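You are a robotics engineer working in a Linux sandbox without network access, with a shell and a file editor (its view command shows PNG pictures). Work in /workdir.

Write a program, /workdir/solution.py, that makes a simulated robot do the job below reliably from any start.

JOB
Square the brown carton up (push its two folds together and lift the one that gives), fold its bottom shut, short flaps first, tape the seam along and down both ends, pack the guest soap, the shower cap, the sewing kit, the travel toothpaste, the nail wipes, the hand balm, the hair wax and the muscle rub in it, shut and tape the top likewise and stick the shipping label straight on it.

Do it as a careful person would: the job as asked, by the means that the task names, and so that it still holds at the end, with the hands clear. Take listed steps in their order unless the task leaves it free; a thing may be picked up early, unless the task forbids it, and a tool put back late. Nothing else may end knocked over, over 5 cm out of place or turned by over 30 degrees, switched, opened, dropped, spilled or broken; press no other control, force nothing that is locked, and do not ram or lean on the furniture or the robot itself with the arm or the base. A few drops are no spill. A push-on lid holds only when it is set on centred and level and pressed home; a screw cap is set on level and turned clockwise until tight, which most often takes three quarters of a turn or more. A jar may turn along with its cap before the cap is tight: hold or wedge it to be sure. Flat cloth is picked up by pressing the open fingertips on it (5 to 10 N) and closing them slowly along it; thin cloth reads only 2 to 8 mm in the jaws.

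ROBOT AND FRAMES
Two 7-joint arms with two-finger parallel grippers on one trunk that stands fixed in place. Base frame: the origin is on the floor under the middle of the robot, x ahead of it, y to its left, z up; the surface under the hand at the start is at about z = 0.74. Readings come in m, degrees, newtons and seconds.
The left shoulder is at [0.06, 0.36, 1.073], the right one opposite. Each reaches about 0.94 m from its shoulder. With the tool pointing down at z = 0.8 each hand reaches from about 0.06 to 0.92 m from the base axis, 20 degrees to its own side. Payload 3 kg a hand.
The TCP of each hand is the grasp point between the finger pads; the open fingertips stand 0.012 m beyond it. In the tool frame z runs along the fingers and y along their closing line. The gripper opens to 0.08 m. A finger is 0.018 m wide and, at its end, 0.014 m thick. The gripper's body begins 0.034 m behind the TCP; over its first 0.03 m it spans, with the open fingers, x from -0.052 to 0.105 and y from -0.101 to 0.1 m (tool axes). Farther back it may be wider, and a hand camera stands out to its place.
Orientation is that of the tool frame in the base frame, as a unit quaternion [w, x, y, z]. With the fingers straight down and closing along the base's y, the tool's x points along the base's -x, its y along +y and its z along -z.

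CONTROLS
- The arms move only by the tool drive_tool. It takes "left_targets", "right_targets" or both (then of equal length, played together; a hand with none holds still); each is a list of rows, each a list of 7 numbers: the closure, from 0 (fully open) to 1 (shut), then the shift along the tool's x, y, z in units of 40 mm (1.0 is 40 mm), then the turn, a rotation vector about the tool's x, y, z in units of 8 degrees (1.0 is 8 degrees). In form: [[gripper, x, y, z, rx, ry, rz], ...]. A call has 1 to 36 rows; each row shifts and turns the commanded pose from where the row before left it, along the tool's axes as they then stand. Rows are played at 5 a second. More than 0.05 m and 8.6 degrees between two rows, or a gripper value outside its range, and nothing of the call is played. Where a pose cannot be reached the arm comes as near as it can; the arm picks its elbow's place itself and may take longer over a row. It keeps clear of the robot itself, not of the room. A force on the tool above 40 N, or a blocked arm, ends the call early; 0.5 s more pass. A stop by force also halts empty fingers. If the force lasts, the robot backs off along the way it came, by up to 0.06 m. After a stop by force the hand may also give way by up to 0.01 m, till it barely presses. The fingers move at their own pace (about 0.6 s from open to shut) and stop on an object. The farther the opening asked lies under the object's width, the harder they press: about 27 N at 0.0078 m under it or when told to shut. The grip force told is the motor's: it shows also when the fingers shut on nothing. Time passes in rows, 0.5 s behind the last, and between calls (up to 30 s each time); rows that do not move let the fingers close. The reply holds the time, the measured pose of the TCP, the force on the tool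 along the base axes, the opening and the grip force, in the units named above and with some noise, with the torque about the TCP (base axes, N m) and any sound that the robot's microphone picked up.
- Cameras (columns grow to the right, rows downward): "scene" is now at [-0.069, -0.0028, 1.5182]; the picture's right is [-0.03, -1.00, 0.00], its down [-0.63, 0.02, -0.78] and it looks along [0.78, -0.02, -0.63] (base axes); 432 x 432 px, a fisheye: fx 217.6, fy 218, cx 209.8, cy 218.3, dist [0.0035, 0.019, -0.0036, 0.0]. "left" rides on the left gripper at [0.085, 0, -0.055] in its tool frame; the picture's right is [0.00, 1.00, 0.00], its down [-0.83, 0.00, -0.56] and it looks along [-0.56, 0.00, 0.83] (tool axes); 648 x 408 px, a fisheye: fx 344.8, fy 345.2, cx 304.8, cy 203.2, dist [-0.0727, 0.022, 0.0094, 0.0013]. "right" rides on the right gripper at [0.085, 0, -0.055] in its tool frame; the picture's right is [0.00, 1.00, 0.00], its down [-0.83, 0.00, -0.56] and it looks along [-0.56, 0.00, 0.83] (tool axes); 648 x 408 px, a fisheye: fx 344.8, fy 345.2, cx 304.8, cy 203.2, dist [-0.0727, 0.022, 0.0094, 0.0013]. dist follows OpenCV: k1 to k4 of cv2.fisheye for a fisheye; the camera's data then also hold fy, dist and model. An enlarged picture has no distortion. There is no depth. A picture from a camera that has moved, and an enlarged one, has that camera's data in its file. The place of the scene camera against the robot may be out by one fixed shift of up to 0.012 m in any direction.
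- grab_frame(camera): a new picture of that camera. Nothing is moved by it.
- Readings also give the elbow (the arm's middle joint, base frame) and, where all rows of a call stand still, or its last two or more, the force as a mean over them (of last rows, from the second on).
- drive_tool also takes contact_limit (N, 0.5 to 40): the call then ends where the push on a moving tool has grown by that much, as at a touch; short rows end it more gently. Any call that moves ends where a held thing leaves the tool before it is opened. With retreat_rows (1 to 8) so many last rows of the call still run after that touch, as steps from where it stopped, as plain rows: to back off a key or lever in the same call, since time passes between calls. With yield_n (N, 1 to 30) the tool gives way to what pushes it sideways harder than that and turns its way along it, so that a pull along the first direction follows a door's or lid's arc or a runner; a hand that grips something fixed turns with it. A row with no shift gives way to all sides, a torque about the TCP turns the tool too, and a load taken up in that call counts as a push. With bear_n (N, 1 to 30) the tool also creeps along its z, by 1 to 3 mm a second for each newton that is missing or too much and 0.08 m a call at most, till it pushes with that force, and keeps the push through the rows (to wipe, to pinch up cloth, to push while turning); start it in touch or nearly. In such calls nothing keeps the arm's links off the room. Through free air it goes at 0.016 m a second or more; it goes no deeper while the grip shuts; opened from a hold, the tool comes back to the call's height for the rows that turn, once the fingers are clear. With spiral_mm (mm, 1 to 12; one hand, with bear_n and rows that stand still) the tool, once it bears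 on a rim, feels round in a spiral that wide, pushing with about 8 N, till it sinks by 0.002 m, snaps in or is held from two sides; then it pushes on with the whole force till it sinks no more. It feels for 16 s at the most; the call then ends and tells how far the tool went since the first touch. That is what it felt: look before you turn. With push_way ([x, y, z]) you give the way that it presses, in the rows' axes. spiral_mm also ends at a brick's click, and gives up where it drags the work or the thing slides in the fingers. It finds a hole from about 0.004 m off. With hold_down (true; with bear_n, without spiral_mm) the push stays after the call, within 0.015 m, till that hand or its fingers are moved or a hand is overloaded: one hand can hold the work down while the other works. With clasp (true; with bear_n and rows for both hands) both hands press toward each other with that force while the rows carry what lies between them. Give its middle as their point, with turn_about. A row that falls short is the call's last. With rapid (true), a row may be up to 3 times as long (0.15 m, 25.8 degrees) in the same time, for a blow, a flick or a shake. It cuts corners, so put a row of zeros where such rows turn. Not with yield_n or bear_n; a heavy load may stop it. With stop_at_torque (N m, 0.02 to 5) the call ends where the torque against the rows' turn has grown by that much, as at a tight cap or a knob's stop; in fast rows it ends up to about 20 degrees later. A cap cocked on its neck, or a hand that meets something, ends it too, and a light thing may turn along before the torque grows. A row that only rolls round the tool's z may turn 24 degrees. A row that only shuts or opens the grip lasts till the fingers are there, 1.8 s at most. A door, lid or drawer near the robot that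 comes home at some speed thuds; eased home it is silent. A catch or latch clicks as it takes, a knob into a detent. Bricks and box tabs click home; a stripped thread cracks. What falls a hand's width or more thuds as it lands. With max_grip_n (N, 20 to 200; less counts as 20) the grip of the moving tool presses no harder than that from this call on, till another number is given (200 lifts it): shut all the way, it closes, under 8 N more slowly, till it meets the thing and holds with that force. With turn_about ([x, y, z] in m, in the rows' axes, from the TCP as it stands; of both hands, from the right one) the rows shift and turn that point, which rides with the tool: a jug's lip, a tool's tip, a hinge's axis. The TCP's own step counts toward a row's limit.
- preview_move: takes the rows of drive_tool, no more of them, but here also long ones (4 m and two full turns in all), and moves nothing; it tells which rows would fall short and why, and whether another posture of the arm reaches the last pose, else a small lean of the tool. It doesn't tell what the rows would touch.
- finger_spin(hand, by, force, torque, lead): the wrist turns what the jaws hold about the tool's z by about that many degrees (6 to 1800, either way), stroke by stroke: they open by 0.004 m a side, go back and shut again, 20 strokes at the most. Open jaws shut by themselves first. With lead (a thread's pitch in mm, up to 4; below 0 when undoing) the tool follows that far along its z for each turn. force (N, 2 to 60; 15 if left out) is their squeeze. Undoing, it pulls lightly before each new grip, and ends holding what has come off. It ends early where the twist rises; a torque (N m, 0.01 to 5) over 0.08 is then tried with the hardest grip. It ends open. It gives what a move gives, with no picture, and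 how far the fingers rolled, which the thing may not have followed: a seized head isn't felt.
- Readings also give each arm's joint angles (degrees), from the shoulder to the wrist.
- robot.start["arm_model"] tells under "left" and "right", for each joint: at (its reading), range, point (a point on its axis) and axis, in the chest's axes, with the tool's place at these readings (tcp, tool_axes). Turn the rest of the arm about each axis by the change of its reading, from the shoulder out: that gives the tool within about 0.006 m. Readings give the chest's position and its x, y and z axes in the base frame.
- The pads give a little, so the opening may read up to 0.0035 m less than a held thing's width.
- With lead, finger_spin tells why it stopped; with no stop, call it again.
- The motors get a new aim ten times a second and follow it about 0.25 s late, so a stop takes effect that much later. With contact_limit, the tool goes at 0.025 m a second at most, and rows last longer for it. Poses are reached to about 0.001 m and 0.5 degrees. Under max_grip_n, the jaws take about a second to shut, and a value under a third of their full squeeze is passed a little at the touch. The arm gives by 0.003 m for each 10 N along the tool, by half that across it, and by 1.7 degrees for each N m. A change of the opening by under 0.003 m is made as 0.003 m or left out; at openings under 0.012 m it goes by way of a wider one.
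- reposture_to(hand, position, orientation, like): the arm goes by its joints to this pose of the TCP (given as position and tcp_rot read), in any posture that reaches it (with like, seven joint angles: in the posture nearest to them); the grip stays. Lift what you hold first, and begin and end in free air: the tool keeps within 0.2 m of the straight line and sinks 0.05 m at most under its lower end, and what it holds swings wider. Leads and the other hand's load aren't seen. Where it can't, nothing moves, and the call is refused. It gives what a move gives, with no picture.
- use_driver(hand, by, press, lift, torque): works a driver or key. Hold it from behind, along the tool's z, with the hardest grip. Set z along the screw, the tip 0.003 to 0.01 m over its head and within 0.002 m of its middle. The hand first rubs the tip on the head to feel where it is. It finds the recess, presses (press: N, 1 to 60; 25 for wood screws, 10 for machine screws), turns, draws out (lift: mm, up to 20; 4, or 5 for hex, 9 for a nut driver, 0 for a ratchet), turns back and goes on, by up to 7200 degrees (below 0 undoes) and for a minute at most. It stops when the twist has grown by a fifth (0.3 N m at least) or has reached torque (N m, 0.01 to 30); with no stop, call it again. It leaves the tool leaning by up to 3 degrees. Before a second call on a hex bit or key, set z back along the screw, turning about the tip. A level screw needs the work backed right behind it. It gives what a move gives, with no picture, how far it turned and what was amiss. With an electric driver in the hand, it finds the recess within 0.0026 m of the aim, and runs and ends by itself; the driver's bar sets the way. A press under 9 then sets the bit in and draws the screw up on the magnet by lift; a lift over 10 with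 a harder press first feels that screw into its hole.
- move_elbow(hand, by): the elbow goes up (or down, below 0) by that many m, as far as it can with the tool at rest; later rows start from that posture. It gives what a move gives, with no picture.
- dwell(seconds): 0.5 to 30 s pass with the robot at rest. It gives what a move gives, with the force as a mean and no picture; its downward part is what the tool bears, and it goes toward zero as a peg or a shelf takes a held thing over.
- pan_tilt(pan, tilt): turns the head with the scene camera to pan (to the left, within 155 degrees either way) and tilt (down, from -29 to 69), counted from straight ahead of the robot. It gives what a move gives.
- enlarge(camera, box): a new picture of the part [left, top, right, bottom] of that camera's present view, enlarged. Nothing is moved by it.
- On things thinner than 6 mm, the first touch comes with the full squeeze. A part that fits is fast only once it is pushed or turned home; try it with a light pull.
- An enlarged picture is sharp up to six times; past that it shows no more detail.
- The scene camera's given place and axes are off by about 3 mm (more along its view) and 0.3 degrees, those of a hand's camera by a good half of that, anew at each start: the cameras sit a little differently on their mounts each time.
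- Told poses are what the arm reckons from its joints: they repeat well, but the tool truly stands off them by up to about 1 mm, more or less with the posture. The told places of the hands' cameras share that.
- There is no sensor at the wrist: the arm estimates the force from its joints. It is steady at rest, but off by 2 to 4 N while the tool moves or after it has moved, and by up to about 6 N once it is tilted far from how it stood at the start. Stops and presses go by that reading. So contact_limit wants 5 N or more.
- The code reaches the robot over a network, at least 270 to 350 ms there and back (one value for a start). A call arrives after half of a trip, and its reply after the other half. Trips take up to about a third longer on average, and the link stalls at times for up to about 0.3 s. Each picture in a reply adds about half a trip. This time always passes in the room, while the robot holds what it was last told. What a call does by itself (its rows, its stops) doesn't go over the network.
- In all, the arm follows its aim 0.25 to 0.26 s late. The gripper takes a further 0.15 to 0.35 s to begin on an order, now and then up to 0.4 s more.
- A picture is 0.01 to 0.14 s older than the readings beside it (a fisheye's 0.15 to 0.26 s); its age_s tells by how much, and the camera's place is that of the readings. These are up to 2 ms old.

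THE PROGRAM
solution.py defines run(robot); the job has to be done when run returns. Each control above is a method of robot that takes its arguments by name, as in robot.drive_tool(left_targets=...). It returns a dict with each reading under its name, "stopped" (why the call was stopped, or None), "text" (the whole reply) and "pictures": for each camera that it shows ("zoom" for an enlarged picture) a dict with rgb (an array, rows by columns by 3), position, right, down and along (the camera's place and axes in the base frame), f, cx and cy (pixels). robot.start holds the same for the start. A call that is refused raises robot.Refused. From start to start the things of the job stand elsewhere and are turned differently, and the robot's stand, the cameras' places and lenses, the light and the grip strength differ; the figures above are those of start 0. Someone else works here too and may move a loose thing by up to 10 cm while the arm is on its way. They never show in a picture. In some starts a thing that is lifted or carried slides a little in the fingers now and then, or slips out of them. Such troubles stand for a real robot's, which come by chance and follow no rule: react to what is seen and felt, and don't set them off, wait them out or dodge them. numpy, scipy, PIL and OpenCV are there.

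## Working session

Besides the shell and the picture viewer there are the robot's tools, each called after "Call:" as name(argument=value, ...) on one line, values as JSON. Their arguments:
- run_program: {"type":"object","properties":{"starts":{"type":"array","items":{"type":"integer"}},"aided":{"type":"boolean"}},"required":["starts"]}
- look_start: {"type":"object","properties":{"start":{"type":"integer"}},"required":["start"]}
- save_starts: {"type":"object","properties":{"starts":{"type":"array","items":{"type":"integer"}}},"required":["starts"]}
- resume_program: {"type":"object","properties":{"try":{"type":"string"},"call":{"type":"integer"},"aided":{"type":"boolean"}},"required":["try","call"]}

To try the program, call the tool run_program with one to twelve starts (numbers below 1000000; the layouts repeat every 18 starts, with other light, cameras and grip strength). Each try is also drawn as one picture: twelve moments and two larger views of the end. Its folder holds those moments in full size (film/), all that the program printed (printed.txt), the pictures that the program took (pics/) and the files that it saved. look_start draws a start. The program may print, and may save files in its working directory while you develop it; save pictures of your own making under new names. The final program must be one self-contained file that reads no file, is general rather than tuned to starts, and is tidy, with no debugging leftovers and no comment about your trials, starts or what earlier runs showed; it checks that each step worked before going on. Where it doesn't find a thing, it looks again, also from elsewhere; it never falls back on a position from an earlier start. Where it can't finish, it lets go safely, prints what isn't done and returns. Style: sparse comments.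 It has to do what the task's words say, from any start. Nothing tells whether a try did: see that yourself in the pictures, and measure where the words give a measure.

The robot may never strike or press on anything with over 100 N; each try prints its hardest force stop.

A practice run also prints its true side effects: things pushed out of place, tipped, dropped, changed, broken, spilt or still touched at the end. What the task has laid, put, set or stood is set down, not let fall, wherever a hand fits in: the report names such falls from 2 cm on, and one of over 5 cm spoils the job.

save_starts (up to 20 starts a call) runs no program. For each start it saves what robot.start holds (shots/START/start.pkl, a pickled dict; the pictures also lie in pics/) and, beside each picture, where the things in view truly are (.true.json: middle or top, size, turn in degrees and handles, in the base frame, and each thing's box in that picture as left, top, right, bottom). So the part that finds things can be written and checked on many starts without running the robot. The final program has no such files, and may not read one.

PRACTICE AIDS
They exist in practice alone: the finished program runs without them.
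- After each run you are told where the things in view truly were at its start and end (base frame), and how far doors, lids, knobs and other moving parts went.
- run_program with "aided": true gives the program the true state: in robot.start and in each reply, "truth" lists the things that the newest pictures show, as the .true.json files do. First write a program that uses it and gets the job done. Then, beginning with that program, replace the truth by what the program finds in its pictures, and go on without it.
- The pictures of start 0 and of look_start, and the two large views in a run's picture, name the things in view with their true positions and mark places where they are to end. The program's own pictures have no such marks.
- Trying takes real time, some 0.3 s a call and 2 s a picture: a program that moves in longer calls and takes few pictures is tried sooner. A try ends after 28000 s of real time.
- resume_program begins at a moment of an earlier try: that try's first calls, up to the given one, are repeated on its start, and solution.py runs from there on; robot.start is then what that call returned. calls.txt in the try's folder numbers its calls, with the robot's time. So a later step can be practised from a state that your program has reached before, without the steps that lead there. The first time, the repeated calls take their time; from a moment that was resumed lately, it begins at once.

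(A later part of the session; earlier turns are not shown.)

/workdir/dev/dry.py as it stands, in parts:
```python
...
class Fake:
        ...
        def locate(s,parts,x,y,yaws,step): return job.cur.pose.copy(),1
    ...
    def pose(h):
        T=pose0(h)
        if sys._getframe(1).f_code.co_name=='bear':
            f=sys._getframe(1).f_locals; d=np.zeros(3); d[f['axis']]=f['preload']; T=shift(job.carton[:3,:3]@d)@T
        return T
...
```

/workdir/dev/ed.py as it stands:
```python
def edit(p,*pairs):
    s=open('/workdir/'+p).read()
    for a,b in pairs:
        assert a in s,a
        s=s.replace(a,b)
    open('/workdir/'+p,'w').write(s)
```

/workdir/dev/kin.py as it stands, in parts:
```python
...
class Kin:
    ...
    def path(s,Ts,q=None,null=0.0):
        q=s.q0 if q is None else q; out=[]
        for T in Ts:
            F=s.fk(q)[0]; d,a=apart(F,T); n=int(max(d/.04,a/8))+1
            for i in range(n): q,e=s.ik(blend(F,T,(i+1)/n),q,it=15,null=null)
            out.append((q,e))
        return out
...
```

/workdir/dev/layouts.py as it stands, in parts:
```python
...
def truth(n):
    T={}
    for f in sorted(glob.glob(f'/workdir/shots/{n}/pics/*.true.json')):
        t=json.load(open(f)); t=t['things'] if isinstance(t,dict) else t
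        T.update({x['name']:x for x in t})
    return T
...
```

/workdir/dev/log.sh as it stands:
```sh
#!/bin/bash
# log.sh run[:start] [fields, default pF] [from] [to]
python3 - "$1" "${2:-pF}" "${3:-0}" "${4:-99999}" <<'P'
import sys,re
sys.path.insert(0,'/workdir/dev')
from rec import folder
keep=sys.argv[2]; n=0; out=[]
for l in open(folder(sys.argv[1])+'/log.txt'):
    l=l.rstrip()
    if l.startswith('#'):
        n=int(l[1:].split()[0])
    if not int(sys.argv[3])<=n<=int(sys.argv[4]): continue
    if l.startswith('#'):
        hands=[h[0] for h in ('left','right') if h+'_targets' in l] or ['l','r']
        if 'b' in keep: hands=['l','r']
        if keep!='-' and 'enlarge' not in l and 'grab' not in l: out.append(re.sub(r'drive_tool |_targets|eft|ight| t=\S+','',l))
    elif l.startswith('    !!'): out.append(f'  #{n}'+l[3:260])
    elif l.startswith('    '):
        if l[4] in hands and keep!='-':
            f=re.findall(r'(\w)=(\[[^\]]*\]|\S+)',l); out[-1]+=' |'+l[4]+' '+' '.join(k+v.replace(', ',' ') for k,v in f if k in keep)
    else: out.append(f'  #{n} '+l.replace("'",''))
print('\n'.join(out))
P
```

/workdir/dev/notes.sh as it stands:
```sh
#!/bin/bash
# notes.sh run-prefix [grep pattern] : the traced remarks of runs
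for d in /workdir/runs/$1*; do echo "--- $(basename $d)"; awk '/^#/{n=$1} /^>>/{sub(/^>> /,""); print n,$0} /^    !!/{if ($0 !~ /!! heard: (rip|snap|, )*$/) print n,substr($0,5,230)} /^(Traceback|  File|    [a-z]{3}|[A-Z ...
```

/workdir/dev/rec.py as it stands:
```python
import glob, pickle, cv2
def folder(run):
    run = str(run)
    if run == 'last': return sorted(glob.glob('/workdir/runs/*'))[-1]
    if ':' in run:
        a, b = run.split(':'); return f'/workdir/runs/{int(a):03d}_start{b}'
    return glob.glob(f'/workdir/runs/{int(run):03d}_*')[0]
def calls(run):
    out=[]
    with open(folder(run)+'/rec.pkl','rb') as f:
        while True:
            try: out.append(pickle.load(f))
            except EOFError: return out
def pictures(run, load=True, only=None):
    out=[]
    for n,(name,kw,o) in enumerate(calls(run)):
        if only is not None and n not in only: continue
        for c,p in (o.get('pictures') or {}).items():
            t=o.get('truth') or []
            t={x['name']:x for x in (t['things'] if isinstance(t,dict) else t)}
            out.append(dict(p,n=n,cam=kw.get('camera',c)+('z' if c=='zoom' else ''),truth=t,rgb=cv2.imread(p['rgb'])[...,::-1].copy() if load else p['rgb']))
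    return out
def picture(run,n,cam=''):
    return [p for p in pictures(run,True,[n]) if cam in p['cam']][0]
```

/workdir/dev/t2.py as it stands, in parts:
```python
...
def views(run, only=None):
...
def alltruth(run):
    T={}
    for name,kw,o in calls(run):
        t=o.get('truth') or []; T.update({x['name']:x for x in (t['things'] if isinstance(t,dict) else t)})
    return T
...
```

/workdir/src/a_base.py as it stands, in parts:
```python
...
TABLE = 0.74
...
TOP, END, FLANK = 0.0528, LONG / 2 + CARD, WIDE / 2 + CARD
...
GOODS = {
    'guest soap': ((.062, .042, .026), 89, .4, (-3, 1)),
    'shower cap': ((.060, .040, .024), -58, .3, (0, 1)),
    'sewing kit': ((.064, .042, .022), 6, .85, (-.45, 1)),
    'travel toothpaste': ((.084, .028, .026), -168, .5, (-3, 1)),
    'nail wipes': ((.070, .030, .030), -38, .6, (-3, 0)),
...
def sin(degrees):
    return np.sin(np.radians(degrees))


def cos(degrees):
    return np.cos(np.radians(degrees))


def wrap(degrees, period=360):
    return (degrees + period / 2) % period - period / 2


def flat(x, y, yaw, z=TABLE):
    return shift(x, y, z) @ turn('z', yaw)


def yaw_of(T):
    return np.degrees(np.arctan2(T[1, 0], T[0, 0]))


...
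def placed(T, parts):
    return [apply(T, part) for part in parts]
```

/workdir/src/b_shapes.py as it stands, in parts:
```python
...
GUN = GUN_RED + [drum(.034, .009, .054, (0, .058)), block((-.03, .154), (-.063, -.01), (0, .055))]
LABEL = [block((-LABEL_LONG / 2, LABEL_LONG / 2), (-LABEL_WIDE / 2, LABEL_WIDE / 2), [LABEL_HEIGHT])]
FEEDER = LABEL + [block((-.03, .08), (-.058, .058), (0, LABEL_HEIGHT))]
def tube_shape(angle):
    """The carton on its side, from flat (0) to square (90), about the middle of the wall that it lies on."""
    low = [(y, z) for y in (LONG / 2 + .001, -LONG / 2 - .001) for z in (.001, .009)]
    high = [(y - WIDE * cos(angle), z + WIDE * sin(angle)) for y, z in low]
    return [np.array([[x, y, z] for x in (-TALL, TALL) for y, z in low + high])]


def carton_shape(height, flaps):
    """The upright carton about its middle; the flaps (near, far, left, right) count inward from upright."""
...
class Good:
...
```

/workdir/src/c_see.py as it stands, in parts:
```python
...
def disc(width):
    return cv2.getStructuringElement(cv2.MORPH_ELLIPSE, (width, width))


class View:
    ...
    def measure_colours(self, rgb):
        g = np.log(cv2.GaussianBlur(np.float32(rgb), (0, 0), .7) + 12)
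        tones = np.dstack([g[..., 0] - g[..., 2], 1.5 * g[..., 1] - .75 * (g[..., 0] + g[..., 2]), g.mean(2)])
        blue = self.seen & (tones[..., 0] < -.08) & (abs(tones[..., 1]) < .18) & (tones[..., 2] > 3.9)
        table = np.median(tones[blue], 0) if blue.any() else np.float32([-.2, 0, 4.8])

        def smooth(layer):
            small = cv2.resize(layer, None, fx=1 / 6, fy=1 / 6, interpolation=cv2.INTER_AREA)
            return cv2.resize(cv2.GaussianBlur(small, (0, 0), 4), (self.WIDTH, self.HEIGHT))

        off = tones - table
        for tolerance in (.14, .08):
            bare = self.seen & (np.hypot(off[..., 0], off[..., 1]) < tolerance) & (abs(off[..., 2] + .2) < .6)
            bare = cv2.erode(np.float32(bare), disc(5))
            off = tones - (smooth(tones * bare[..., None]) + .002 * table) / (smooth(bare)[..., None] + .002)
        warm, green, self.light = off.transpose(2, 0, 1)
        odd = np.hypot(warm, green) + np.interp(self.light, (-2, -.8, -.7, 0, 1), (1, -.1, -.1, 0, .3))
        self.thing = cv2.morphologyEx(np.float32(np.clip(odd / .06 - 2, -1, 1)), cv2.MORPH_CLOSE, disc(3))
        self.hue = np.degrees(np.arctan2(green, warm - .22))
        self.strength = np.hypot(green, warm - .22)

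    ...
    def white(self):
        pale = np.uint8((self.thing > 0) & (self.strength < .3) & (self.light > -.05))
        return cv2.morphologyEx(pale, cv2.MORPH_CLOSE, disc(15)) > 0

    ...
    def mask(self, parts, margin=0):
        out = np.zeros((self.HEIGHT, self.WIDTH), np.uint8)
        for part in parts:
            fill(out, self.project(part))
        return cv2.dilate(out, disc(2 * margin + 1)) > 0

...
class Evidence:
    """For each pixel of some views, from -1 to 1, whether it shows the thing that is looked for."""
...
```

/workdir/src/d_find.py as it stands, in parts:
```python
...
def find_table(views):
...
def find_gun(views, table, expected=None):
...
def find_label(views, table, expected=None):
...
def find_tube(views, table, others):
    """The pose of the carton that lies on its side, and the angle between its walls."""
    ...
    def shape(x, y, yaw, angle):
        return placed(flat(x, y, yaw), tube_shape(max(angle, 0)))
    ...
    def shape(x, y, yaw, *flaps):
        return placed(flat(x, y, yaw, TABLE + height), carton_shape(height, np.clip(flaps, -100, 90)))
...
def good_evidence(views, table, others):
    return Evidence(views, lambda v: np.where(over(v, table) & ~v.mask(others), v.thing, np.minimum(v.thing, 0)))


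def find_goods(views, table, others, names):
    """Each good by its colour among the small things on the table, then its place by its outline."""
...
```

```bash
cd /workdir; cat > dev/t8.py <<'P'
# regression of find_goods on all overview sets of some runs
from t2 import *
import sys
def sets(run):
    C=calls(run); ns=[n for n,(k,kw,o) in enumerate(C) if k=='grab_frame']
    return [n for n in ns if n+1 in ns and n+3 in ns and n+4 in ns and n+2 not in ns and abs(C[n-1][2].get('left_position',[0,0,0])[2]-1.11)<.004]
def card(T):
    f,b=T.get('brown carton'),T.get('brown carton back wall')
    return f
worst=[]
for run in sys.argv[1:]:
    first=None; last=None
    for n in sets(run):
        V=views(run,(n,n+1,n+3,n+4)); T={}; [T.update(v.truth) for v in V]
        if first is None: table=first=find_table(V); gun,lab=find_gun(V,table),find_label(V,table)
        others=placed(gun,GUN)+placed(lab,FEEDER); t=find_tube(V,table,others)
        if t and T['brown carton']['centre'][2]<.76: others+=placed(t[0],tube_shape(t[1] if t[1]>6 else 0))
        else: c=flat(.645,0,0,TABLE+TOP); others+=placed(c,carton_shape(TOP,(0,0,-75,-75)))
        names=[k for k in GOODS if k in T and not(abs(T[k]['centre'][0]-.645)<.11 and abs(T[k]['centre'][1])<.075)]
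        G=find_goods(V,table,others,names)
        e={g.name[-4:]:round(np.linalg.norm(g.pose[:2,3]-T[g.name]['centre'][:2])*1e3,1) for g in G}
        a=max([abs(wrap(yaw_of(g.pose)-T[g.name]['yaw'],180)) for g in G if not g.round] or [0])
        worst.append(max(e.values())); print(run,n,len(G)-len(names),max(e.items(),key=lambda k:k[1]),round(a),round(min(g.fit for g in G),2),end=' | ')
print('\nmean worst',np.mean(worst))
P
sed -i 's/for tolerance in (.14, .08):/for tolerance in (.14, .12, .12, .08):/' src/c_see.py; cd dev; time python3 t8.py 50:36 50:37 50:38 50:50 47:18 47:19 47:20 47:21 48:22 48:23 48:24 48:25 48:26 48:27 48:28 48:29 48:30 48:31 48:32 48:33 2>&1 | sed 's/np.float64//g'
```

```text
50:36 2 0 ('balm', (3.6)) 1 0.6 | 50:36 263 0 (' wax', (3.4)) 0 0.51 | 50:36 266 0 (' wax', (4.0)) 0 0.55 | Traceback (most recent call last):
  File "/workdir/dev/t8.py", line 16, in <module>
    others=placed(gun,GUN)+placed(lab,FEEDER); t=find_tube(V,table,others)
                           ~~~~~~^^^^^^^^^^^^
  File "/workdir/src/a_base.py", line 128, in placed
    return [apply(T, part) for part in parts]
            ~~~~~^^^^^^^^^
  File "/workdir/src/a_base.py", line 79, in apply
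    return np.asarray(points, float) @ T[:3, :3].T + T[:3, 3]
                                       ~^^^^^^^^
TypeError: 'NoneType' object is not subscriptable
real	0m5.381s
user	0m5.268s
sys	0m0.424s
```

```bash
cd /workdir; cat > /tmp/g.py <<'P'
import sys; sys.path.insert(0,'/workdir/dev')
from t2 import *
ims=[]
for n in (2,3,5,6):
    v=views('50:37',[n])[0]
    e=np.uint8(np.dstack([np.clip(-v.thing,0,1)*120+v.white()*130,np.clip(v.thing,0,1)*255,np.clip(v.thing,0,1)*255]))
    ims.append(cv2.resize(e,None,fx=.7,fy=.7,interpolation=cv2.INTER_AREA))
cv2.imwrite('/tmp/a.png',np.vstack([np.hstack(ims[:2]),np.hstack(ims[2:])]))
V=views('50:37',range(7)); table=find_table(V)
t=V[3].truth['shipping label']; print(t)
print(Evidence(V, lambda v: 2. * v.white() - 1).locate(LABEL, *t['centre'][:2], range(-75, 90, 15)))
for v in V:
    warm=v.strength*np.cos(np.radians(v.hue))+.22; green=v.strength*np.sin(np.radians(v.hue)); m=v.mask(placed(flat(*t['centre'][:2],t['yaw']+90),LABEL))&v.seen
    if m.any(): print(v.n,np.percentile(warm[m],[10,50,90]),np.percentile(green[m],[10,50,90]),np.percentile(v.light[m],[10,50,90]))
P
python3 /tmp/g.py
```

```text
{'name': 'shipping label', 'centre': [0.772, -0.654, 0.815], 'size': [0.076, 0.114, 0.0], 'yaw': -67.0, 'tilt': 0, 'foot_top_z': [0.814, 0.816]}
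(array([[ 0.9214, -0.3887,  0.    ,  0.7722],
       [ 0.3887,  0.9214,  0.    , -0.6518],
       [ 0.    ,  0.    ,  1.    ,  0.74  ],
       [ 0.    ,  0.    ,  0.    ,  1.    ]]), np.float32(-0.19028676))
3 [0.1305 0.1412 0.1568] [-0.0447 -0.0277 -0.0155] [0.1301 0.3221 0.3879]
6 [0.0036 0.0383 0.103 ] [-0.0197 -0.0097 -0.0016] [-0.0722  0.1009  0.2385]
```

View /tmp/a.png

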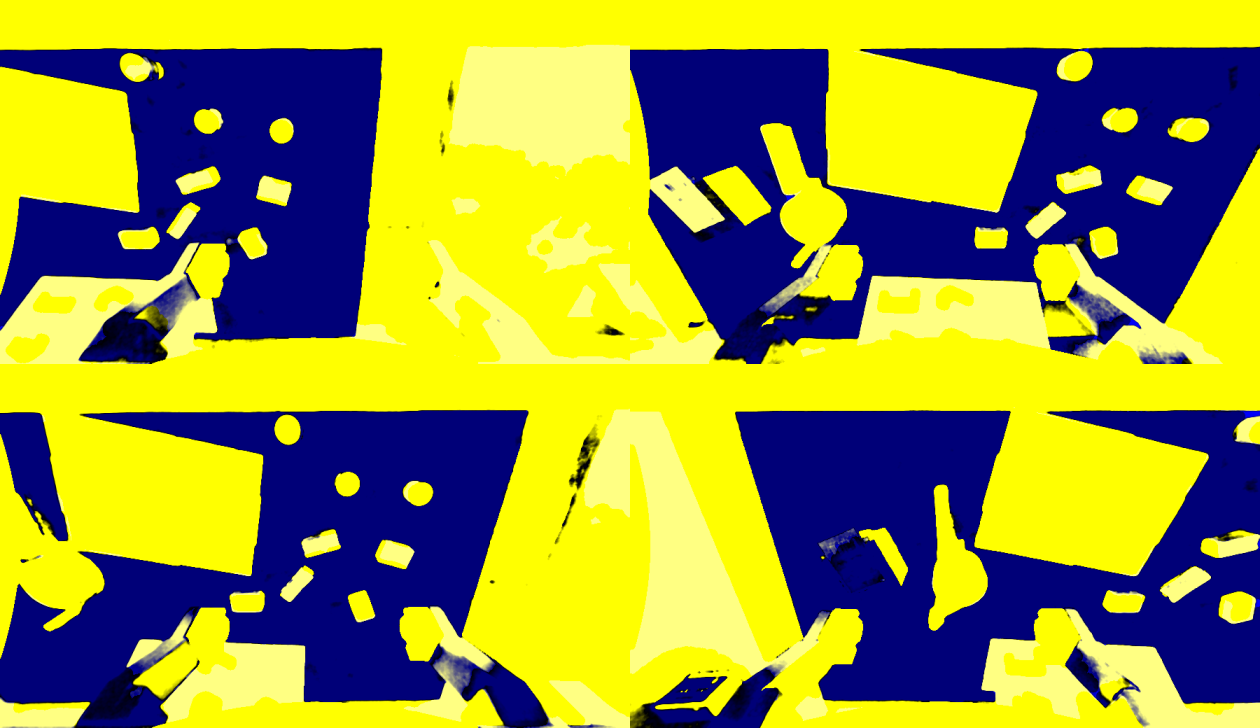

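```bash
cd /workdir; python3 - <<'P'
import sys; sys.path.insert(0,'dev')
from ed import edit
edit('src/c_see.py',('''        off = tones - table
        for tolerance in (.14, .12, .12, .08):
            bare = self.seen & (np.hypot(off[..., 0], off[..., 1]) < tolerance) & (abs(off[..., 2] + .2) < .6)
            bare = cv2.erode(np.float32(bare), disc(5))
            off = tones - (smooth(tones * bare[..., None]) + .002 * table) / (smooth(bare)[..., None] + .002)
        warm, green, self.light = off.transpose(2, 0, 1)
''','''        def near(off, tolerance):
            return self.seen & (np.hypot(off[..., 0], off[..., 1]) < tolerance) & (abs(off[..., 2] + .2) < .6)

        def against(bare):
            bare = cv2.erode(np.float32(bare), disc(5))
            return tones - (smooth(tones * bare[..., None]) + .002 * table) / (smooth(bare)[..., None] + .002)

        edges = np.linalg.norm(cv2.morphologyEx(cv2.GaussianBlur(tones, (0, 0), 1.2), cv2.MORPH_GRADIENT, disc(3)), axis=2)
        even = near(tones - table, .3) & (edges < .015 + 2 * np.median(edges[self.seen]))
        _, patches = cv2.connectedComponents(cv2.erode(np.uint8(even), disc(3)))
        largest = patches == np.bincount(patches[blue], minlength=2)[1:].argmax() + 1
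        warm, green, self.light = against(near(against(largest), .08)).transpose(2, 0, 1)
        self.largest = largest
'''))
P
cat > dev/masks.py <<'P'
from t2 import *
ims=[]
for a in sys.argv[1:]:
    run,n=a.rsplit('/',1); v=views(run,[int(n)])[0]
    e=np.uint8(np.dstack([np.clip(-v.thing,0,1)*(100+100*v.largest)+v.white()*50,np.clip(v.thing,0,1)*(155+100*v.white()),np.clip(v.thing,0,1)*255]))
    ims.append(cv2.resize(e,None,fx=.5,fy=.5,interpolation=cv2.INTER_AREA))
ims+=[0*ims[0]]*(-len(ims)%3)
cv2.imwrite('/tmp/a.png',np.vstack([np.hstack(ims[i:i+3]) for i in range(0,len(ims),3)]))
P
cd dev; python3 masks.py 50:37/6 50:37/132 50:37/133 50:37/128 50:36/352 50:36/349 48:28/2 48:28/5 48:33/5 48:32/6 48:22/2 48:25/2
```

```text
(no output)
```

View /tmp/a.png

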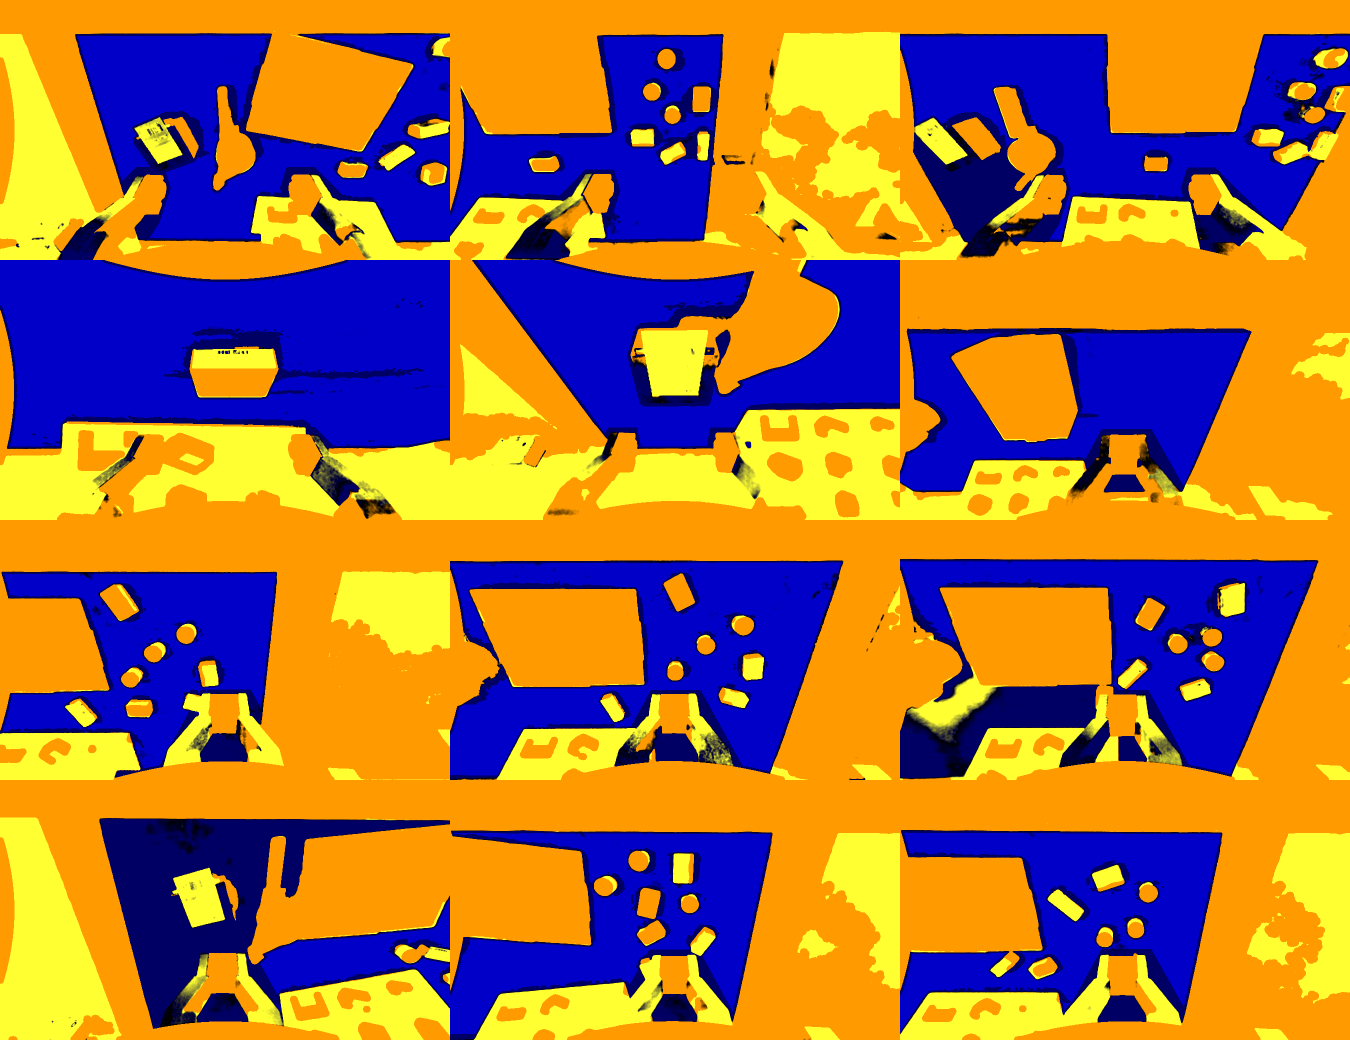

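```bash
cd /workdir; python3 - <<'P'
import sys; sys.path.insert(0,'dev')
from ed import edit
edit('src/c_see.py',('''        largest = patches == np.bincount(patches[blue], minlength=2)[1:].argmax() + 1
        warm, green, self.light = against(near(against(largest), .08)).transpose(2, 0, 1)
        self.largest = largest
''','''        areas = np.bincount(patches[blue & (patches > 0)], minlength=patches.max() + 1)
        warm, green, self.light = against(near(against(areas[patches] > .15 * areas.max()), .08)).transpose(2, 0, 1)
'''))
edit('dev/masks.py',('(100+100*v.largest)','150'))
P
cd dev; time python3 t8.py 50:36 50:37 50:38 50:50 47:18 47:19 47:20 47:21 48:22 48:23 48:24 48:25 48:26 48:27 48:28 48:29 48:30 48:31 48:32 48:33 2>&1 | sed 's/np.float64//g'; cat t6.py t7.py | cut -c1-260
```

```text
50:36 2 0 ('balm', (3.6)) 1 0.59 | 50:36 263 0 (' wax', (3.4)) 0 0.5 | 50:36 266 0 (' wax', (4.0)) 0 0.55 | 50:37 2 0 (' cap', (2.5)) 1 0.85 | 50:37 35 0 (' cap', (3.1)) 3 0.84 | 50:37 38 0 (' cap', (4.3)) 1 0.82 | 50:37 58 0 (' wax', (3.0)) 2 0.78 | 50:37 61 0 (' cap', (4.5)) 2 0.78 | 50:37 132 0 (' rub', (3.2)) 3 0.81 | Traceback (most recent call last):
  File "/workdir/dev/t8.py", line 17, in <module>
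    if t and T['brown carton']['centre'][2]<.76: others+=placed(t[0],tube_shape(t[1] if t[1]>6 else 0))
             ~^^^^^^^^^^^^^^^^
KeyError: 'brown carton'
from t2 import *
ims=[]
for run in ('48:27','48:33','48:32','47:19'):
    T=alltruth(run); views_=V=views(run,(2,3,5,6))
    table=find_table(V); gun=find_gun(V,table); others=placed(gun,GUN); tube,ang=find_tube(V,table,others); others+=placed(tube,tube_shape(ang))
    free = {view: ~view.mask(others, 4) for view in V}
    solid = Plan.of(V, lambda v: v.thing * free[v], .018); s=(solid.min(0) > -.3) & (solid.max(0) > .3) & table
    small = narrow(s, .08); small = cv2.morphologyEx(np.uint8(small), cv2.MORPH_OPEN, disc(7))
    white = cv2.morphologyEx(Plan.of(V, View.white, LABEL_HEIGHT).max(0), cv2.MORPH_CLOSE, disc(9)) > .5
    dark = Plan.of(V, lambda v: (v.light < -.45) & (v.strength < .3), LABEL_HEIGHT).max(0)
    inner = Plan.depth(narrow(white, .095) & table) > .025
    a=np.dstack([s*255,small*255,table*90]); b=np.dstack([white*255,inner*255,dark*160])
    v=V[3]; 
    ims.append(np.hstack([np.uint8(a)[::-1,::-1],np.uint8(b)[::-1,::-1],cv2.resize(v.pic['rgb'][::-1,::-1,::-1],(508,320))]))
cv2.imwrite('/tmp/a.png',np.vstack(ims))
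exec(open('/workdir/dev/t2.py').read())
ims=[]
for run,n,name in (('49:36',56,'nail wipes'),('49:50',36,'hair wax'),('49:50',9,'shower cap'),('49:50',27,'hand balm')):
    v=views(run,[n])[0]; t=v.truth[name]; size=GOODS[name][0]
    g=Good(name,size,size[0]==size[1],flat(*t['centre'][:2],t['yaw']))
    im=cv2.cvtColor(np.uint8((v.thing+1)*127),cv2.COLOR_GRAY2BGR)
    lt=cv2.applyColorMap(np.uint8(np.clip(v.light*80+160,0,255)),cv2.COLORMAP_TURBO)
    uv=v.project(g.shape()[0]); c=uv.mean(0).astype(int)
    for m in (im,lt): cv2.polylines(m,[cv2.convexHull(np.int32(uv))],True,(0,0,255),1)
    sl=np.s_[c[1]-100:c[1]+100,c[0]-150:c[0]+150]
    ims.append(np.vstack([im[sl],lt[sl]]))
cv2.imwrite('/tmp/a.png',np.hstack(ims))
real	0m18.007s
user	0m18.068s
sys	0m0.382s
```

```bash
cd /workdir; cat > dev/t8.py <<'P'
# regression of the finders on the recorded pictures of some runs; prints only the worst
from t2 import *
def sets(C):
    ns=[n for n,(k,kw,o) in enumerate(C) if k=='grab_frame']
    return [n for n in ns if n+1 in ns and n+3 in ns and n+4 in ns and n+2 not in ns and abs(C[n-1][2].get('left_position',[0,0,0])[2]-1.11)<.004 and C[n-1][2]['left_position'][1]>.2], [n for n in ns if n-1 not in ns and n+1 not in ns]
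R={}
def note(kind,run,n,P,t,dy=0,per=360,fit=1):
    R.setdefault(kind,[]).append((round(float(np.linalg.norm(P[:2,3]-t['centre'][:2]))*1e3,1) if P is not None else 999,round(abs(float(wrap(yaw_of(P)-t['yaw']-dy,per))),1) if P is not None else 999,round(float(fit),2),run,n,t['name']))
for run in sys.argv[1:]:
    over_,single=sets(calls(run)); A=alltruth(run); table=None
    for n in over_:
        V=views(run,(n,n+1,n+3,n+4)); T={}; [T.update(v.truth) for v in V]
        if table is None:
            table=find_table(V); gun,lab=find_gun(V,table),find_label(V,table)
            if 'red tape gun' in T: note('gun',run,n,gun,T['red tape gun'])
            note('label',run,n,lab,T['shipping label'],90)
        others=placed(gun,GUN)+placed(lab,FEEDER); t=find_tube(V,table,others)
        if t: others+=placed(t[0],tube_shape(t[1] if t[1]>6 else 0))
        else: others+=placed(flat(.645,0,0,TABLE+TOP),carton_shape(TOP,(0,0,-75,-75)))
        names=[k for k in GOODS if k in T and not(abs(T[k]['centre'][0]-.645)<.11 and abs(T[k]['centre'][1])<.075 and not t)]
        G={g.name:g for g in find_goods(V,table,others,names)}
        for k in names: note('goods',run,n,G[k].pose if k in G else None,T[k],0,.01 if GOODS[k][0][0]==.04 else 180,G[k].fit if k in G else 0)
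    for n in single:
        V=views(run,[n])
        if not V: continue
        v=V[0]; near=lambda k,d: k in v.truth and np.linalg.norm(v.T[:2,3]-v.truth[k]['centre'][:2])<d
        if near('shipping label',.1) and v.truth['shipping label']['centre'][2]<.817: note('label near',run,n,find_label(V,table,lab),v.truth['shipping label'],90)
        elif near('red tape gun',.13) and v.truth['red tape gun']['centre'][2]<.78: note('gun near',run,n,find_gun(V,table,gun),v.truth['red tape gun'])
        else:
            G=[Good(k,s[0],s[0][0]==s[0][1],flat(*v.truth[k]['centre'][:2],v.truth[k]['yaw'])) for k,s in GOODS.items() if k in v.truth]
            for g in G:
                if near(g.name,.03):
                    ev=good_evidence(V,table,placed(gun,GUN)+[p for h in G if h is not g for p in h.shape()]+placed(flat(.645,0,0,TABLE+TOP),carton_shape(TOP,(0,0,0,0)))*0)
                    P,fit=ev.locate(g.shape(np.eye(4)),*(g.pose[:2,3]+.002),[yaw_of(g.pose)+2],.004); note('good near',run,n,P,v.truth[g.name],0,.01 if g.round else 180,fit)
for k,v in R.items():
    print(k,len(v),'mean',np.round(np.mean([x[:3] for x in v],0),2))
    for i,s in ((0,-1),(1,-1),(2,1)):
        if i<2 or 'good' in k: print('    ',sorted(v,key=lambda x:s*x[i])[:3])
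P
cd dev; time python3 t8.py 50:36 50:37 50:38 50:50 49:36 49:50 47:18 47:19 47:20 47:21 48:22 48:23 48:24 48:25 48:26 48:27 48:28 48:29 48:30 48:31 48:32 48:33 2>&1
```

```text
Traceback (most recent call last):
  File "/workdir/dev/t8.py", line 33, in <module>
    ev=good_evidence(V,table,placed(gun,GUN)+[p for h in G if h is not g for p in h.shape()]+placed(flat(.645,0,0,TABLE+TOP),carton_shape(TOP,(0,0,0,0)))*0)
  File "/workdir/src/d_find.py", line 94, in good_evidence
    return Evidence(views, lambda v: np.where(over(v, table) & ~v.mask(others), v.thing, np.minimum(v.thing, 0)))
  File "/workdir/src/c_see.py", line 90, in __init__
    self.layers = [np.float32(layer(view) * view.weight) for view in views]
                              ~~~~~^^^^^^
  File "/workdir/src/d_find.py", line 94, in <lambda>
    return Evidence(views, lambda v: np.where(over(v, table) & ~v.mask(others), v.thing, np.minimum(v.thing, 0)))
                                              ~~~~^^^^^^^^^^
  File "/workdir/src/d_find.py", line 21, in over
    return Plan.at(region, view.position + rays * reach) > 0
           ~~~~~~~^^^^^^^^^^^^^^^^^^^^^^^^^^^^^^^^^^^^^^
  File "/workdir/src/c_see.py", line 163, in at
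    return grid[index[..., 0], index[..., 1]]
           ~~~~^^^^^^^^^^^^^^^^^^^^^^^^^^^^^^
TypeError: 'NoneType' object is not subscriptable
real	0m47.219s
user	0m45.851s
sys	0m2.196s
```

```bash
cd /workdir/dev; sed -i "s/ and abs(C\[n-1\]\[2\].get('left_position',\[0,0,0\])\[2\]-1.11)<.004 and C\[n-1\]\[2\]\['left_position'\]\[1\]>.2\]/ and C[n-1][2].get('left_position',[0,0,0])[1]>.2]/; s/+placed(flat(.645,0,0,TABLE+TOP),carton_shape(TOP,(0,0,0,0)))\*0//" t8.py; time python3 t8.py 50:36 50:37 50:38 50:50 49:36 49:50 47:18 47:19 47:20 47:21 48:22 48:23 48:24 48:25 48:26 48:27 48:28 48:29 48:30 48:31 48:32 48:33 2>&1 | tail -30
```

```text
gun 21 mean [2.35 0.43 1.  ]
     [(4.8, 0.2, 1.0, '48:22', 2, 'red tape gun'), (4.5, 1.2, 1.0, '50:38', 2, 'red tape gun'), (4.0, 1.0, 1.0, '48:32', 2, 'red tape gun')]
     [(4.5, 1.2, 1.0, '50:38', 2, 'red tape gun'), (1.0, 1.0, 1.0, '50:50', 2, 'red tape gun'), (1.0, 1.0, 1.0, '49:50', 2, 'red tape gun')]
label 22 mean [2.54 0.41 1.  ]
     [(5.3, 1.1, 1.0, '48:22', 2, 'shipping label'), (4.6, 0.4, 1.0, '48:32', 2, 'shipping label'), (4.1, 0.0, 1.0, '49:36', 2, 'shipping label')]
     [(5.3, 1.1, 1.0, '48:22', 2, 'shipping label'), (2.3, 1.1, 1.0, '48:24', 2, 'shipping label'), (1.3, 0.9, 1.0, '48:23', 2, 'shipping label')]
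goods 344 mean [65.49 53.55  0.81]
     [(999, 999, 0.0, '50:36', 263, 'guest soap'), (999, 999, 0.0, '50:36', 263, 'shower cap'), (999, 999, 0.0, '50:36', 263, 'sewing kit')]
     [(999, 999, 0.0, '50:36', 263, 'guest soap'), (999, 999, 0.0, '50:36', 263, 'shower cap'), (999, 999, 0.0, '50:36', 263, 'sewing kit')]
     [(144.2, 27.7, -0.06, '48:22', 8, 'nail wipes'), (165.5, 0.0, -0.03, '48:24', 8, 'hair wax'), (181.6, 31.3, -0.01, '48:27', 8, 'shower cap')]
good near 95 mean [2.08 0.26 0.94]
     [(6.7, 0.0, 0.87, '50:50', 36, 'hair wax'), (4.9, 0.0, 0.89, '49:50', 36, 'hair wax'), (4.1, 0.0, 0.91, '50:38', 291, 'muscle rub')]
     [(1.1, 2.0, 0.99, '50:38', 239, 'sewing kit'), (1.9, 1.4, 1.0, '48:27', 16, 'sewing kit'), (2.0, 1.2, 0.86, '50:36', 56, 'nail wipes')]
     [(1.5, 0.4, 0.7, '50:36', 36, 'guest soap'), (1.5, 0.2, 0.74, '49:36', 36, 'guest soap'), (1.0, 0.0, 0.82, '50:37', 18, 'muscle rub')]
label near 1 mean [2.6 0.2 1. ]
     [(2.6, 0.2, 1.0, '50:36', 352, 'shipping label')]
     [(2.6, 0.2, 1.0, '50:36', 352, 'shipping label')]
real	2m0.360s
user	1m57.185s
sys	0m4.999s
```

```bash
cd /workdir/dev; python3 - <<'P'
from ed import edit
edit('dev/t8.py',("and C[n-1][2].get('left_position',[0,0,0])[1]>.2]","and (n==2 or abs(C[n-1][2].get('left_position',[0,0,0])[2]-1.11)<.004 and C[n-1][2]['left_position'][1]>.2)]"),
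("t=find_tube(V,table,others)","t=find_tube(V,table,others) if T.get('brown carton',{'centre':[0,0,0]})['centre'][2]<.76 else None"))
P
time python3 t8.py 50:36 50:37 50:38 50:50 47:18 47:19 47:20 47:21 48:22 48:23 48:24 48:25 48:26 48:27 48:28 48:29 48:30 48:31 48:32 48:33 2>&1 | grep -A3 -E '^goods|gun near'
```

```text
goods 234 mean [10.31  4.88  0.89]
     [(999, 999, 0.0, '48:32', 2, 'nail wipes'), (844.5, 29.8, 0.45, '50:50', 272, 'nail wipes'), (7.0, 0.2, 0.89, '48:33', 2, 'sewing kit')]
     [(999, 999, 0.0, '48:32', 2, 'nail wipes'), (844.5, 29.8, 0.45, '50:50', 272, 'nail wipes'), (5.0, 3.2, 0.97, '48:28', 2, 'shower cap')]
     [(999, 999, 0.0, '48:32', 2, 'nail wipes'), (844.5, 29.8, 0.45, '50:50', 272, 'nail wipes'), (1.1, 0.0, 0.5, '50:36', 263, 'muscle rub')]
real	1m32.656s
user	1m28.573s
sys	0m4.389s
```

```bash
cd /workdir; dev/notes.sh 050_start50 | cut -c1-230 | tail -32; python3 dev/show.py 50:50 2 640 272-276; cp /tmp/a.png /tmp/b.png; python3 dev/show.py 48:32 2 640 2 5; python3 -c "
import cv2,numpy as np
cv2.imwrite('/tmp/a.png',np.vstack([cv2.imread('/tmp/b.png'),cv2.imread('/tmp/a.png')]))"
```

```text
#170 == look_again t=378.2
#176 goods soap(-2.0 -3.3 0.6)  cap(-1.5 -2.0 -0.2)  kit(-2.2 -1.5 -0.6) aste(-2.0 -2.5 0.8) ipes(-1.0 -1.0 -0.4) balm(-1.5 -1.0 0.0)  wax(-2.0 -2.7 0.0)  rub(-2.0 -2.2 -0.0)
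#179 carton [0.6405 0.0098] -7.5 (-2.0 -2.2 -0.5) z=0.866 [90. 90. 52. 43.] true {f: 53, b: 42, r: 88}
#179 == shut_bottom t=390.5
#183 == tape t=398.3
#188 gun none
#217 carton [0.638  0.0198] -10.0 (-2.0 -2.7 0.0) z=0.866 [90. 90. 54. 53.] true {f: 53, r: 89, b: 53}
#217 TROUBLE in tape the tape does not hold the flaps
TROUBLE in tape the tape does not hold the flaps
#217 == let_go t=477.8
#219 == look_again t=481.1
#225 goods soap(-1.5 -3.0 0.0)  cap(-2.0 -1.5 0.0)  kit(-3.0 -1.5 0.5) aste(-2.0 -2.0 0.8) ipes(-1.7 -0.8 -0.8) balm(-2.0 -1.0 -0.0)  wax(-2.0 -2.7 -0.0)  rub(-2.0 -1.7 -0.0)
#228 carton [0.6375 0.02  ] -10.0 (-2.5 -2.5 0.0) z=0.866 [90. 90. 54. 53.] true {f: 53, r: 89, b: 53}
#228 == shut_bottom t=492.4
#232 == tape t=500.3
#237 gun none
#268 carton [0.6388 0.038 ] -17.2 (-2.7 -2.5 -1.2) z=0.866 [90. 86. 55. 54.] true {r: 88, f: 53, b: 53}
#268 TROUBLE in tape the tape does not hold the flaps
TROUBLE in tape the tape does not hold the flaps
#268 == let_go t=581.8
#270 == look_again t=585.1
#276 goods soap(-2.0 -4.0 0.4)  cap(-2.8 -2.0 0.0)  kit(-2.2 -1.5 -0.6) aste(-1.5 -2.0 0.0) ipes(-1.0 -1.5 1.5) balm(-2.0 -1.5 0.0)  wax(-2.0 -3.0 -0.0)  rub(-1.5 -3.0 -0.0)
#279 carton [0.6395 0.0383] -17.2 (-2.0 -2.2 -1.2) z=0.866 [90. 86. 55. 54.] true {f: 53, r: 88, b: 53}
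#279 == shut_bottom t=596.8
#283 == tape t=604.4
#288 gun none
#317 carton [0.6373 0.0528] -21.2 (-2.7 -2.2 -0.2) z=0.866 [86. 86. 55. 55.] true {r: 88, f: 53, b: 53}
#317 TROUBLE in tape the tape does not hold the flaps
TROUBLE in tape the tape does not hold the flaps
#317 == let_go t=686.1
#319 END t= 689.4
END t= 689.4
4
2
```

View /tmp/a.png

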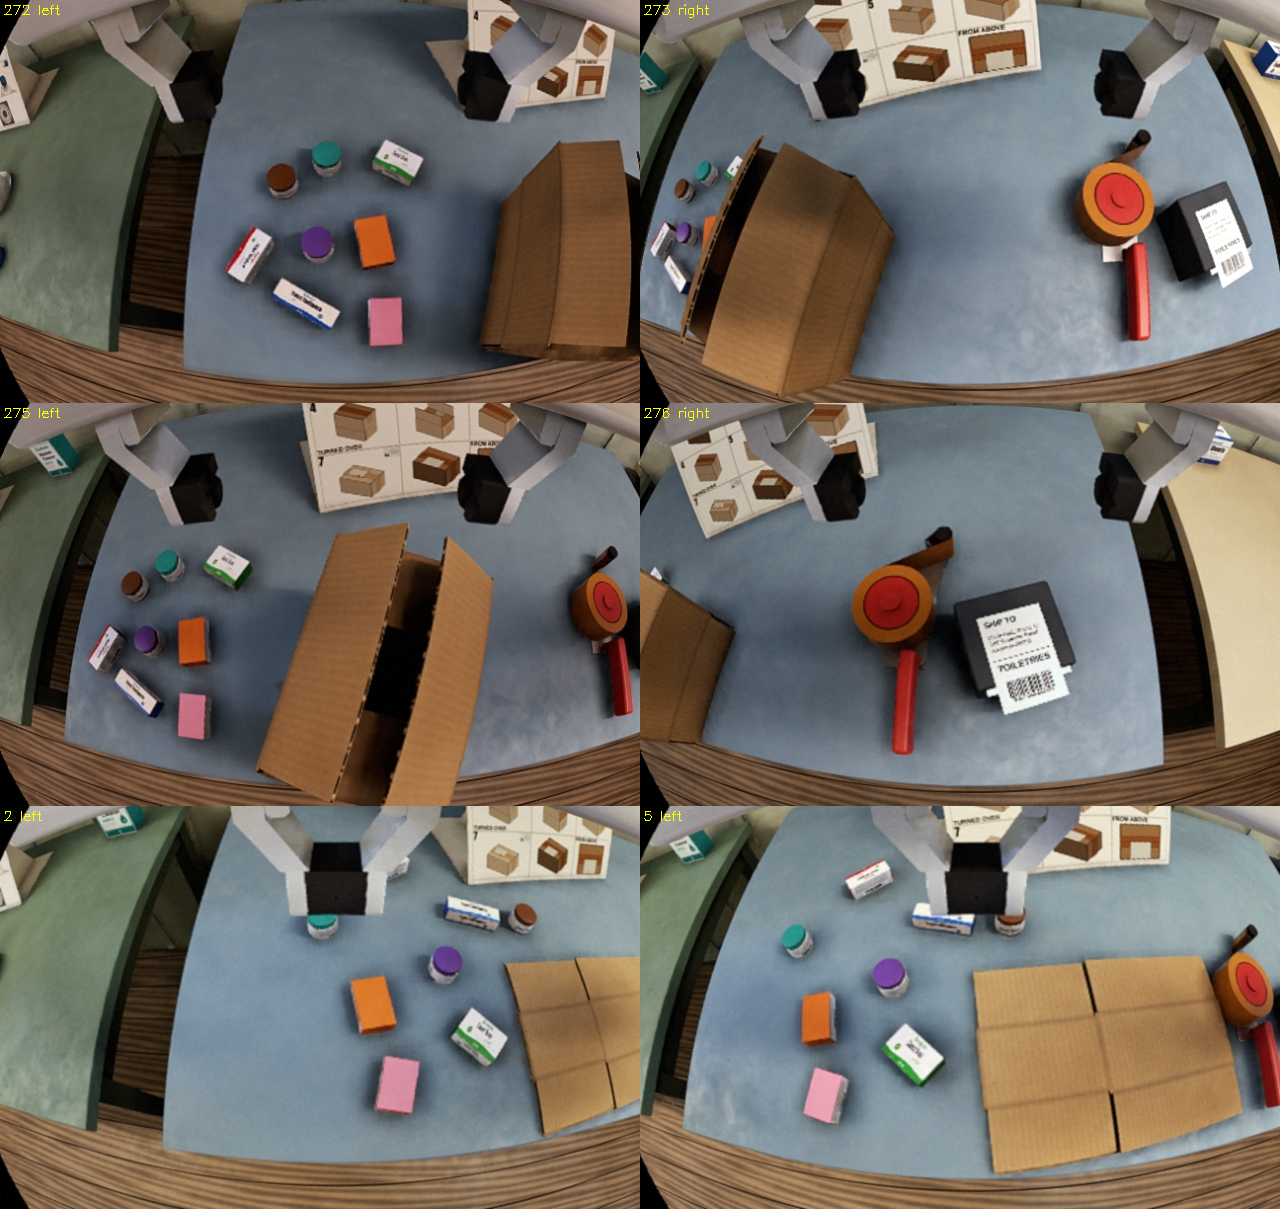

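```bash
cd /workdir; dev/log.sh 50:36 pzqF 351 358 | cut -c1-330; echo; dev/log.sh 46 pzq 0 999 | grep -v '>>' | tail -32 | sed 's/position=.*like/like/; s/orientation=[^|]*//' | cut -c1-200; sed -n 60,200p dev/kin.py
```

```text
#351 l=14 r=14 |l p[0.551 0.3496 1.0015] z[0.01 0.01 -1.0] F[1.1 -0.2 0.2] q[-94.4 31.9 99.8 133.0 -37.8 59.0 28.6] |r p[0.7411 -0.5547 0.953] z[0.24 0.0 -0.97] F[-0.6 0.2 0.6] q[-23.0 28.9 7.3 100.1 1.2 38.0 -17.5]
#353 reposture_to hand=r position=[0.7057904294885967, -0.5537845755448998, 0.9537455209842753] like=[-30, 45, 15, 100, 135, 20, -65] orientation=[0.33142290251802153, 0.6233158239875406, 0.6253589651568983, 0.3325092599479849] |l p[0.5509 0.3498 1.0015] z[0.01 0.01 -1.0] F[1.1 0.2 -0.2] q[-94.4 31.9 99.9 133.0 -37.8 59.0 28.7] 
#354 r=6 |r p[0.7144 -0.5527 0.8488] z[0.83 0.0 -0.56] F[0.3 0.6 -0.6] q[-36.4 38.0 21.4 104.5 146.9 15.0 -79.6]
#355 r=6 |r p[0.7471 -0.5532 0.8257] z[0.83 0.0 -0.56] F[-0.5 0.9 0.6] q[-33.1 45.1 19.9 95.5 145.6 12.9 -78.5]
#356 r=4 |r p[0.7494 -0.5531 0.8318] z[0.84 0.01 -0.55] F[2.3 0.2 11.1] q[-33.2 44.5 19.9 95.9 145.8 13.8 -78.7]
#357 r=14 |r p[0.7173 -0.5545 0.9456] z[0.83 0.0 -0.56] F[1.9 0.8 0.2] q[-42.9 29.4 31.1 105.4 135.5 5.7 -66.4]
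  #357 >> TROUBLE in stick_label it found no way there; nothing moved
  #357 >> == let_go t=866.2

#229 r=5 |r p[0.4397 0.0118 0.9647] z[0.02 1.0 0.0] q[-18.7 18.0 44.6 142.5 109.7 69.2 -21.3]
  #229 !! heard: snap
#230 r=2 |r p[0.4013 0.0114 0.9852] z[0.03 1.0 0.0] q[-19.6 7.9 48.0 149.7 115.6 73.3 -20.6]
#231 l=23 r=23 |l p[0.6587 0.0706 0.8893] z[-0.01 -0.65 -0.76] q[-41.5 66.5 68.1 109.4 -34.8 33.1 -58.4] |r p[0.6826 -0.3554 0.7975] z[-0.0 0.0 -1.0] q[-20.7 39.0 21.5 109.1 -22.8 36.2 12.3]
#232 r=7 |r p[0.6826 -0.3551 0.7689] z[-0.0 0.0 -1.0] q[-20.3 42.6 20.8 108.0 -25.3 34.0 14.1]
#233 r=3 |r p[0.683 -0.3551 0.7682] z[-0.0 0.0 -1.0] q[-20.3 42.8 20.7 107.9 -25.4 33.9 14.1]
#234 r=4 |r p[0.6831 -0.3557 0.9171] z[-0.0 0.0 -1.0] q[-25.0 26.0 27.3 110.1 -15.7 47.6 7.9]
#237 l=13 r=13 |l p[0.5509 0.3479 0.9994] z[-0.0 -0.01 -1.0] q[-104.2 15.1 106.9 134.5 -18.2 51.5 15.3] |r p[0.6829 -0.3557 0.9183] z[-0.0 0.0 -1.0] q[-25.1 25.9 27.3 110.1 -15.6 47.7 7.8]
#238 reposture_to hand=r like=[-30, 45, 15, 100, 135, 20, -65] |l p[0.5508 0.3479 0.9996] z[-0.0 -0.01 -1.0] q[-104.2 15.1 106.9 134.5 -18.3 51.5 15.3] |r p[0.7103 -0.4555 0.953] z[0.83 -0.0 -0.56] q[
#241 r=6 |r p[0.7195 -0.4555 0.8477] z[0.83 -0.0 -0.56] q[-1.3 33.7 -6.5 109.9 158.6 21.0 -70.8]
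#242 r=6 |r p[0.7521 -0.4553 0.8249] z[0.83 -0.0 -0.56] q[-1.0 40.7 -6.4 101.3 158.0 19.4 -69.1]
#245 r=5 |r p[0.754 -0.4553 0.8291] z[0.84 0.0 -0.55] q[-1.1 40.4 -6.5 101.5 158.2 19.9 -69.1]
#248 r=14 |r p[0.7218 -0.4559 0.9444] z[0.83 -0.0 -0.56] q[-4.0 23.5 -2.2 110.0 149.8 10.8 -63.0]
#251 reposture_to hand=r like=[10, 10, 10, 115, 0, 55, -150] |l p[0.5507 0.348 0.9993] z[-0.0 -0.01 -1.0] q[-104.1 15.2 106.8 134.5 -18.3 51.5 15.4] |r p[0.6002 -0.25 1.0198] z[-0.0 -0.0 -1.0] q[3.0 3
#252 reposture_to hand=r like=[40, 35, -5, 115, -114, 32, -117] |l p[0.5507 0.348 0.9993] z[-0.0 -0.01 -1.0] q[-104.1 15.2 106.8 134.5 -18.3 51.5 15.4] |r p[0.6434 -0.0236 0.9854] z[0.82 0.02 -0.57] q
#253 l=13 |l p[0.6626 0.1375 0.8855] z[-0.0 -0.82 -0.57] q[-55.5 80.2 73.2 112.7 -30.9 34.5 -72.6]
#256 r=7 |r p[0.6438 -0.0233 0.931] z[0.82 0.02 -0.57] q[45.7 25.1 -16.5 113.4 -108.6 20.5 -136.6]
#259 r=2 |r p[0.6412 -0.0239 0.9175] z[0.82 0.02 -0.57] q[45.6 26.4 -16.1 113.3 -110.8 21.0 -133.8]
#262 r=3 |r p[0.6287 -0.0237 0.9014] z[0.74 0.01 -0.67] q[44.4 26.9 -15.9 114.3 -99.6 16.1 -144.4]
#265 r=3 |r p[0.62 -0.0237 0.8834] z[0.65 0.02 -0.76] q[41.2 27.9 -13.5 115.6 -83.6 12.6 -160.3]
#268 r=3 |r p[0.6162 -0.0246 0.8676] z[0.53 0.01 -0.85] q[33.5 28.7 -5.3 116.9 -63.8 13.1 -181.3]
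#271 l=2 |l p[0.7296 0.1185 0.8976] z[0.02 -0.71 -0.71] q[-42.1 73.7 70.3 96.4 -30.7 40.8 -67.1]
#272 l=6 |l p[0.7298 0.0194 0.8602] z[0.02 -0.71 -0.71] q[-28.2 77.6 66.2 88.6 -32.8 35.2 -62.7]
#273 l=5 |l p[0.7321 0.0202 0.8589] z[0.01 -0.71 -0.7] q[-28.0 78.2 66.3 87.7 -32.1 35.6 -63.2]
#276 r=4 |r p[0.616 -0.0244 0.8677] z[0.53 0.01 -0.85] q[33.8 28.7 -5.5 116.8 -64.1 13.6 -180.9]
#277 r=4 |r p[0.6103 -0.0243 0.8672] z[0.53 0.01 -0.85] q[34.3 28.2 -5.8 117.6 -65.0 13.5 -179.6]
#279 r=4 |r p[0.6043 -0.0247 0.867] z[0.53 0.01 -0.85] q[34.9 27.6 -6.1 118.5 -66.0 13.4 -178.4]
#281 r=4 |r p[0.5989 -0.0241 0.8667] z[0.53 0.01 -0.85] q[35.4 27.1 -6.3 119.2 -66.8 13.5 -177.3]
#283 r=5 |r p[0.5905 -0.0244 0.8687] z[0.53 0.01 -0.85] q[36.0 26.1 -6.6 120.6 -67.8 13.5 -176.0]
#285 r=7 |r p[0.5745 -0.0252 0.8715] z[0.53 0.01 -0.85] q[37.1 24.0 -6.9 123.0 -69.6 13.8 -173.5]
#287 r=2 |r p[0.5553 -0.0246 0.9263] z[0.53 0.01 -0.85] q[35.2 14.7 -2.7 128.5 -61.1 17.9 -182.1]
#288 l=2 |l p[0.7296 0.0191 0.8975] z[0.02 -0.71 -0.71] q[-29.2 74.1 67.9 89.8 -31.2 36.8 -61.2]
```

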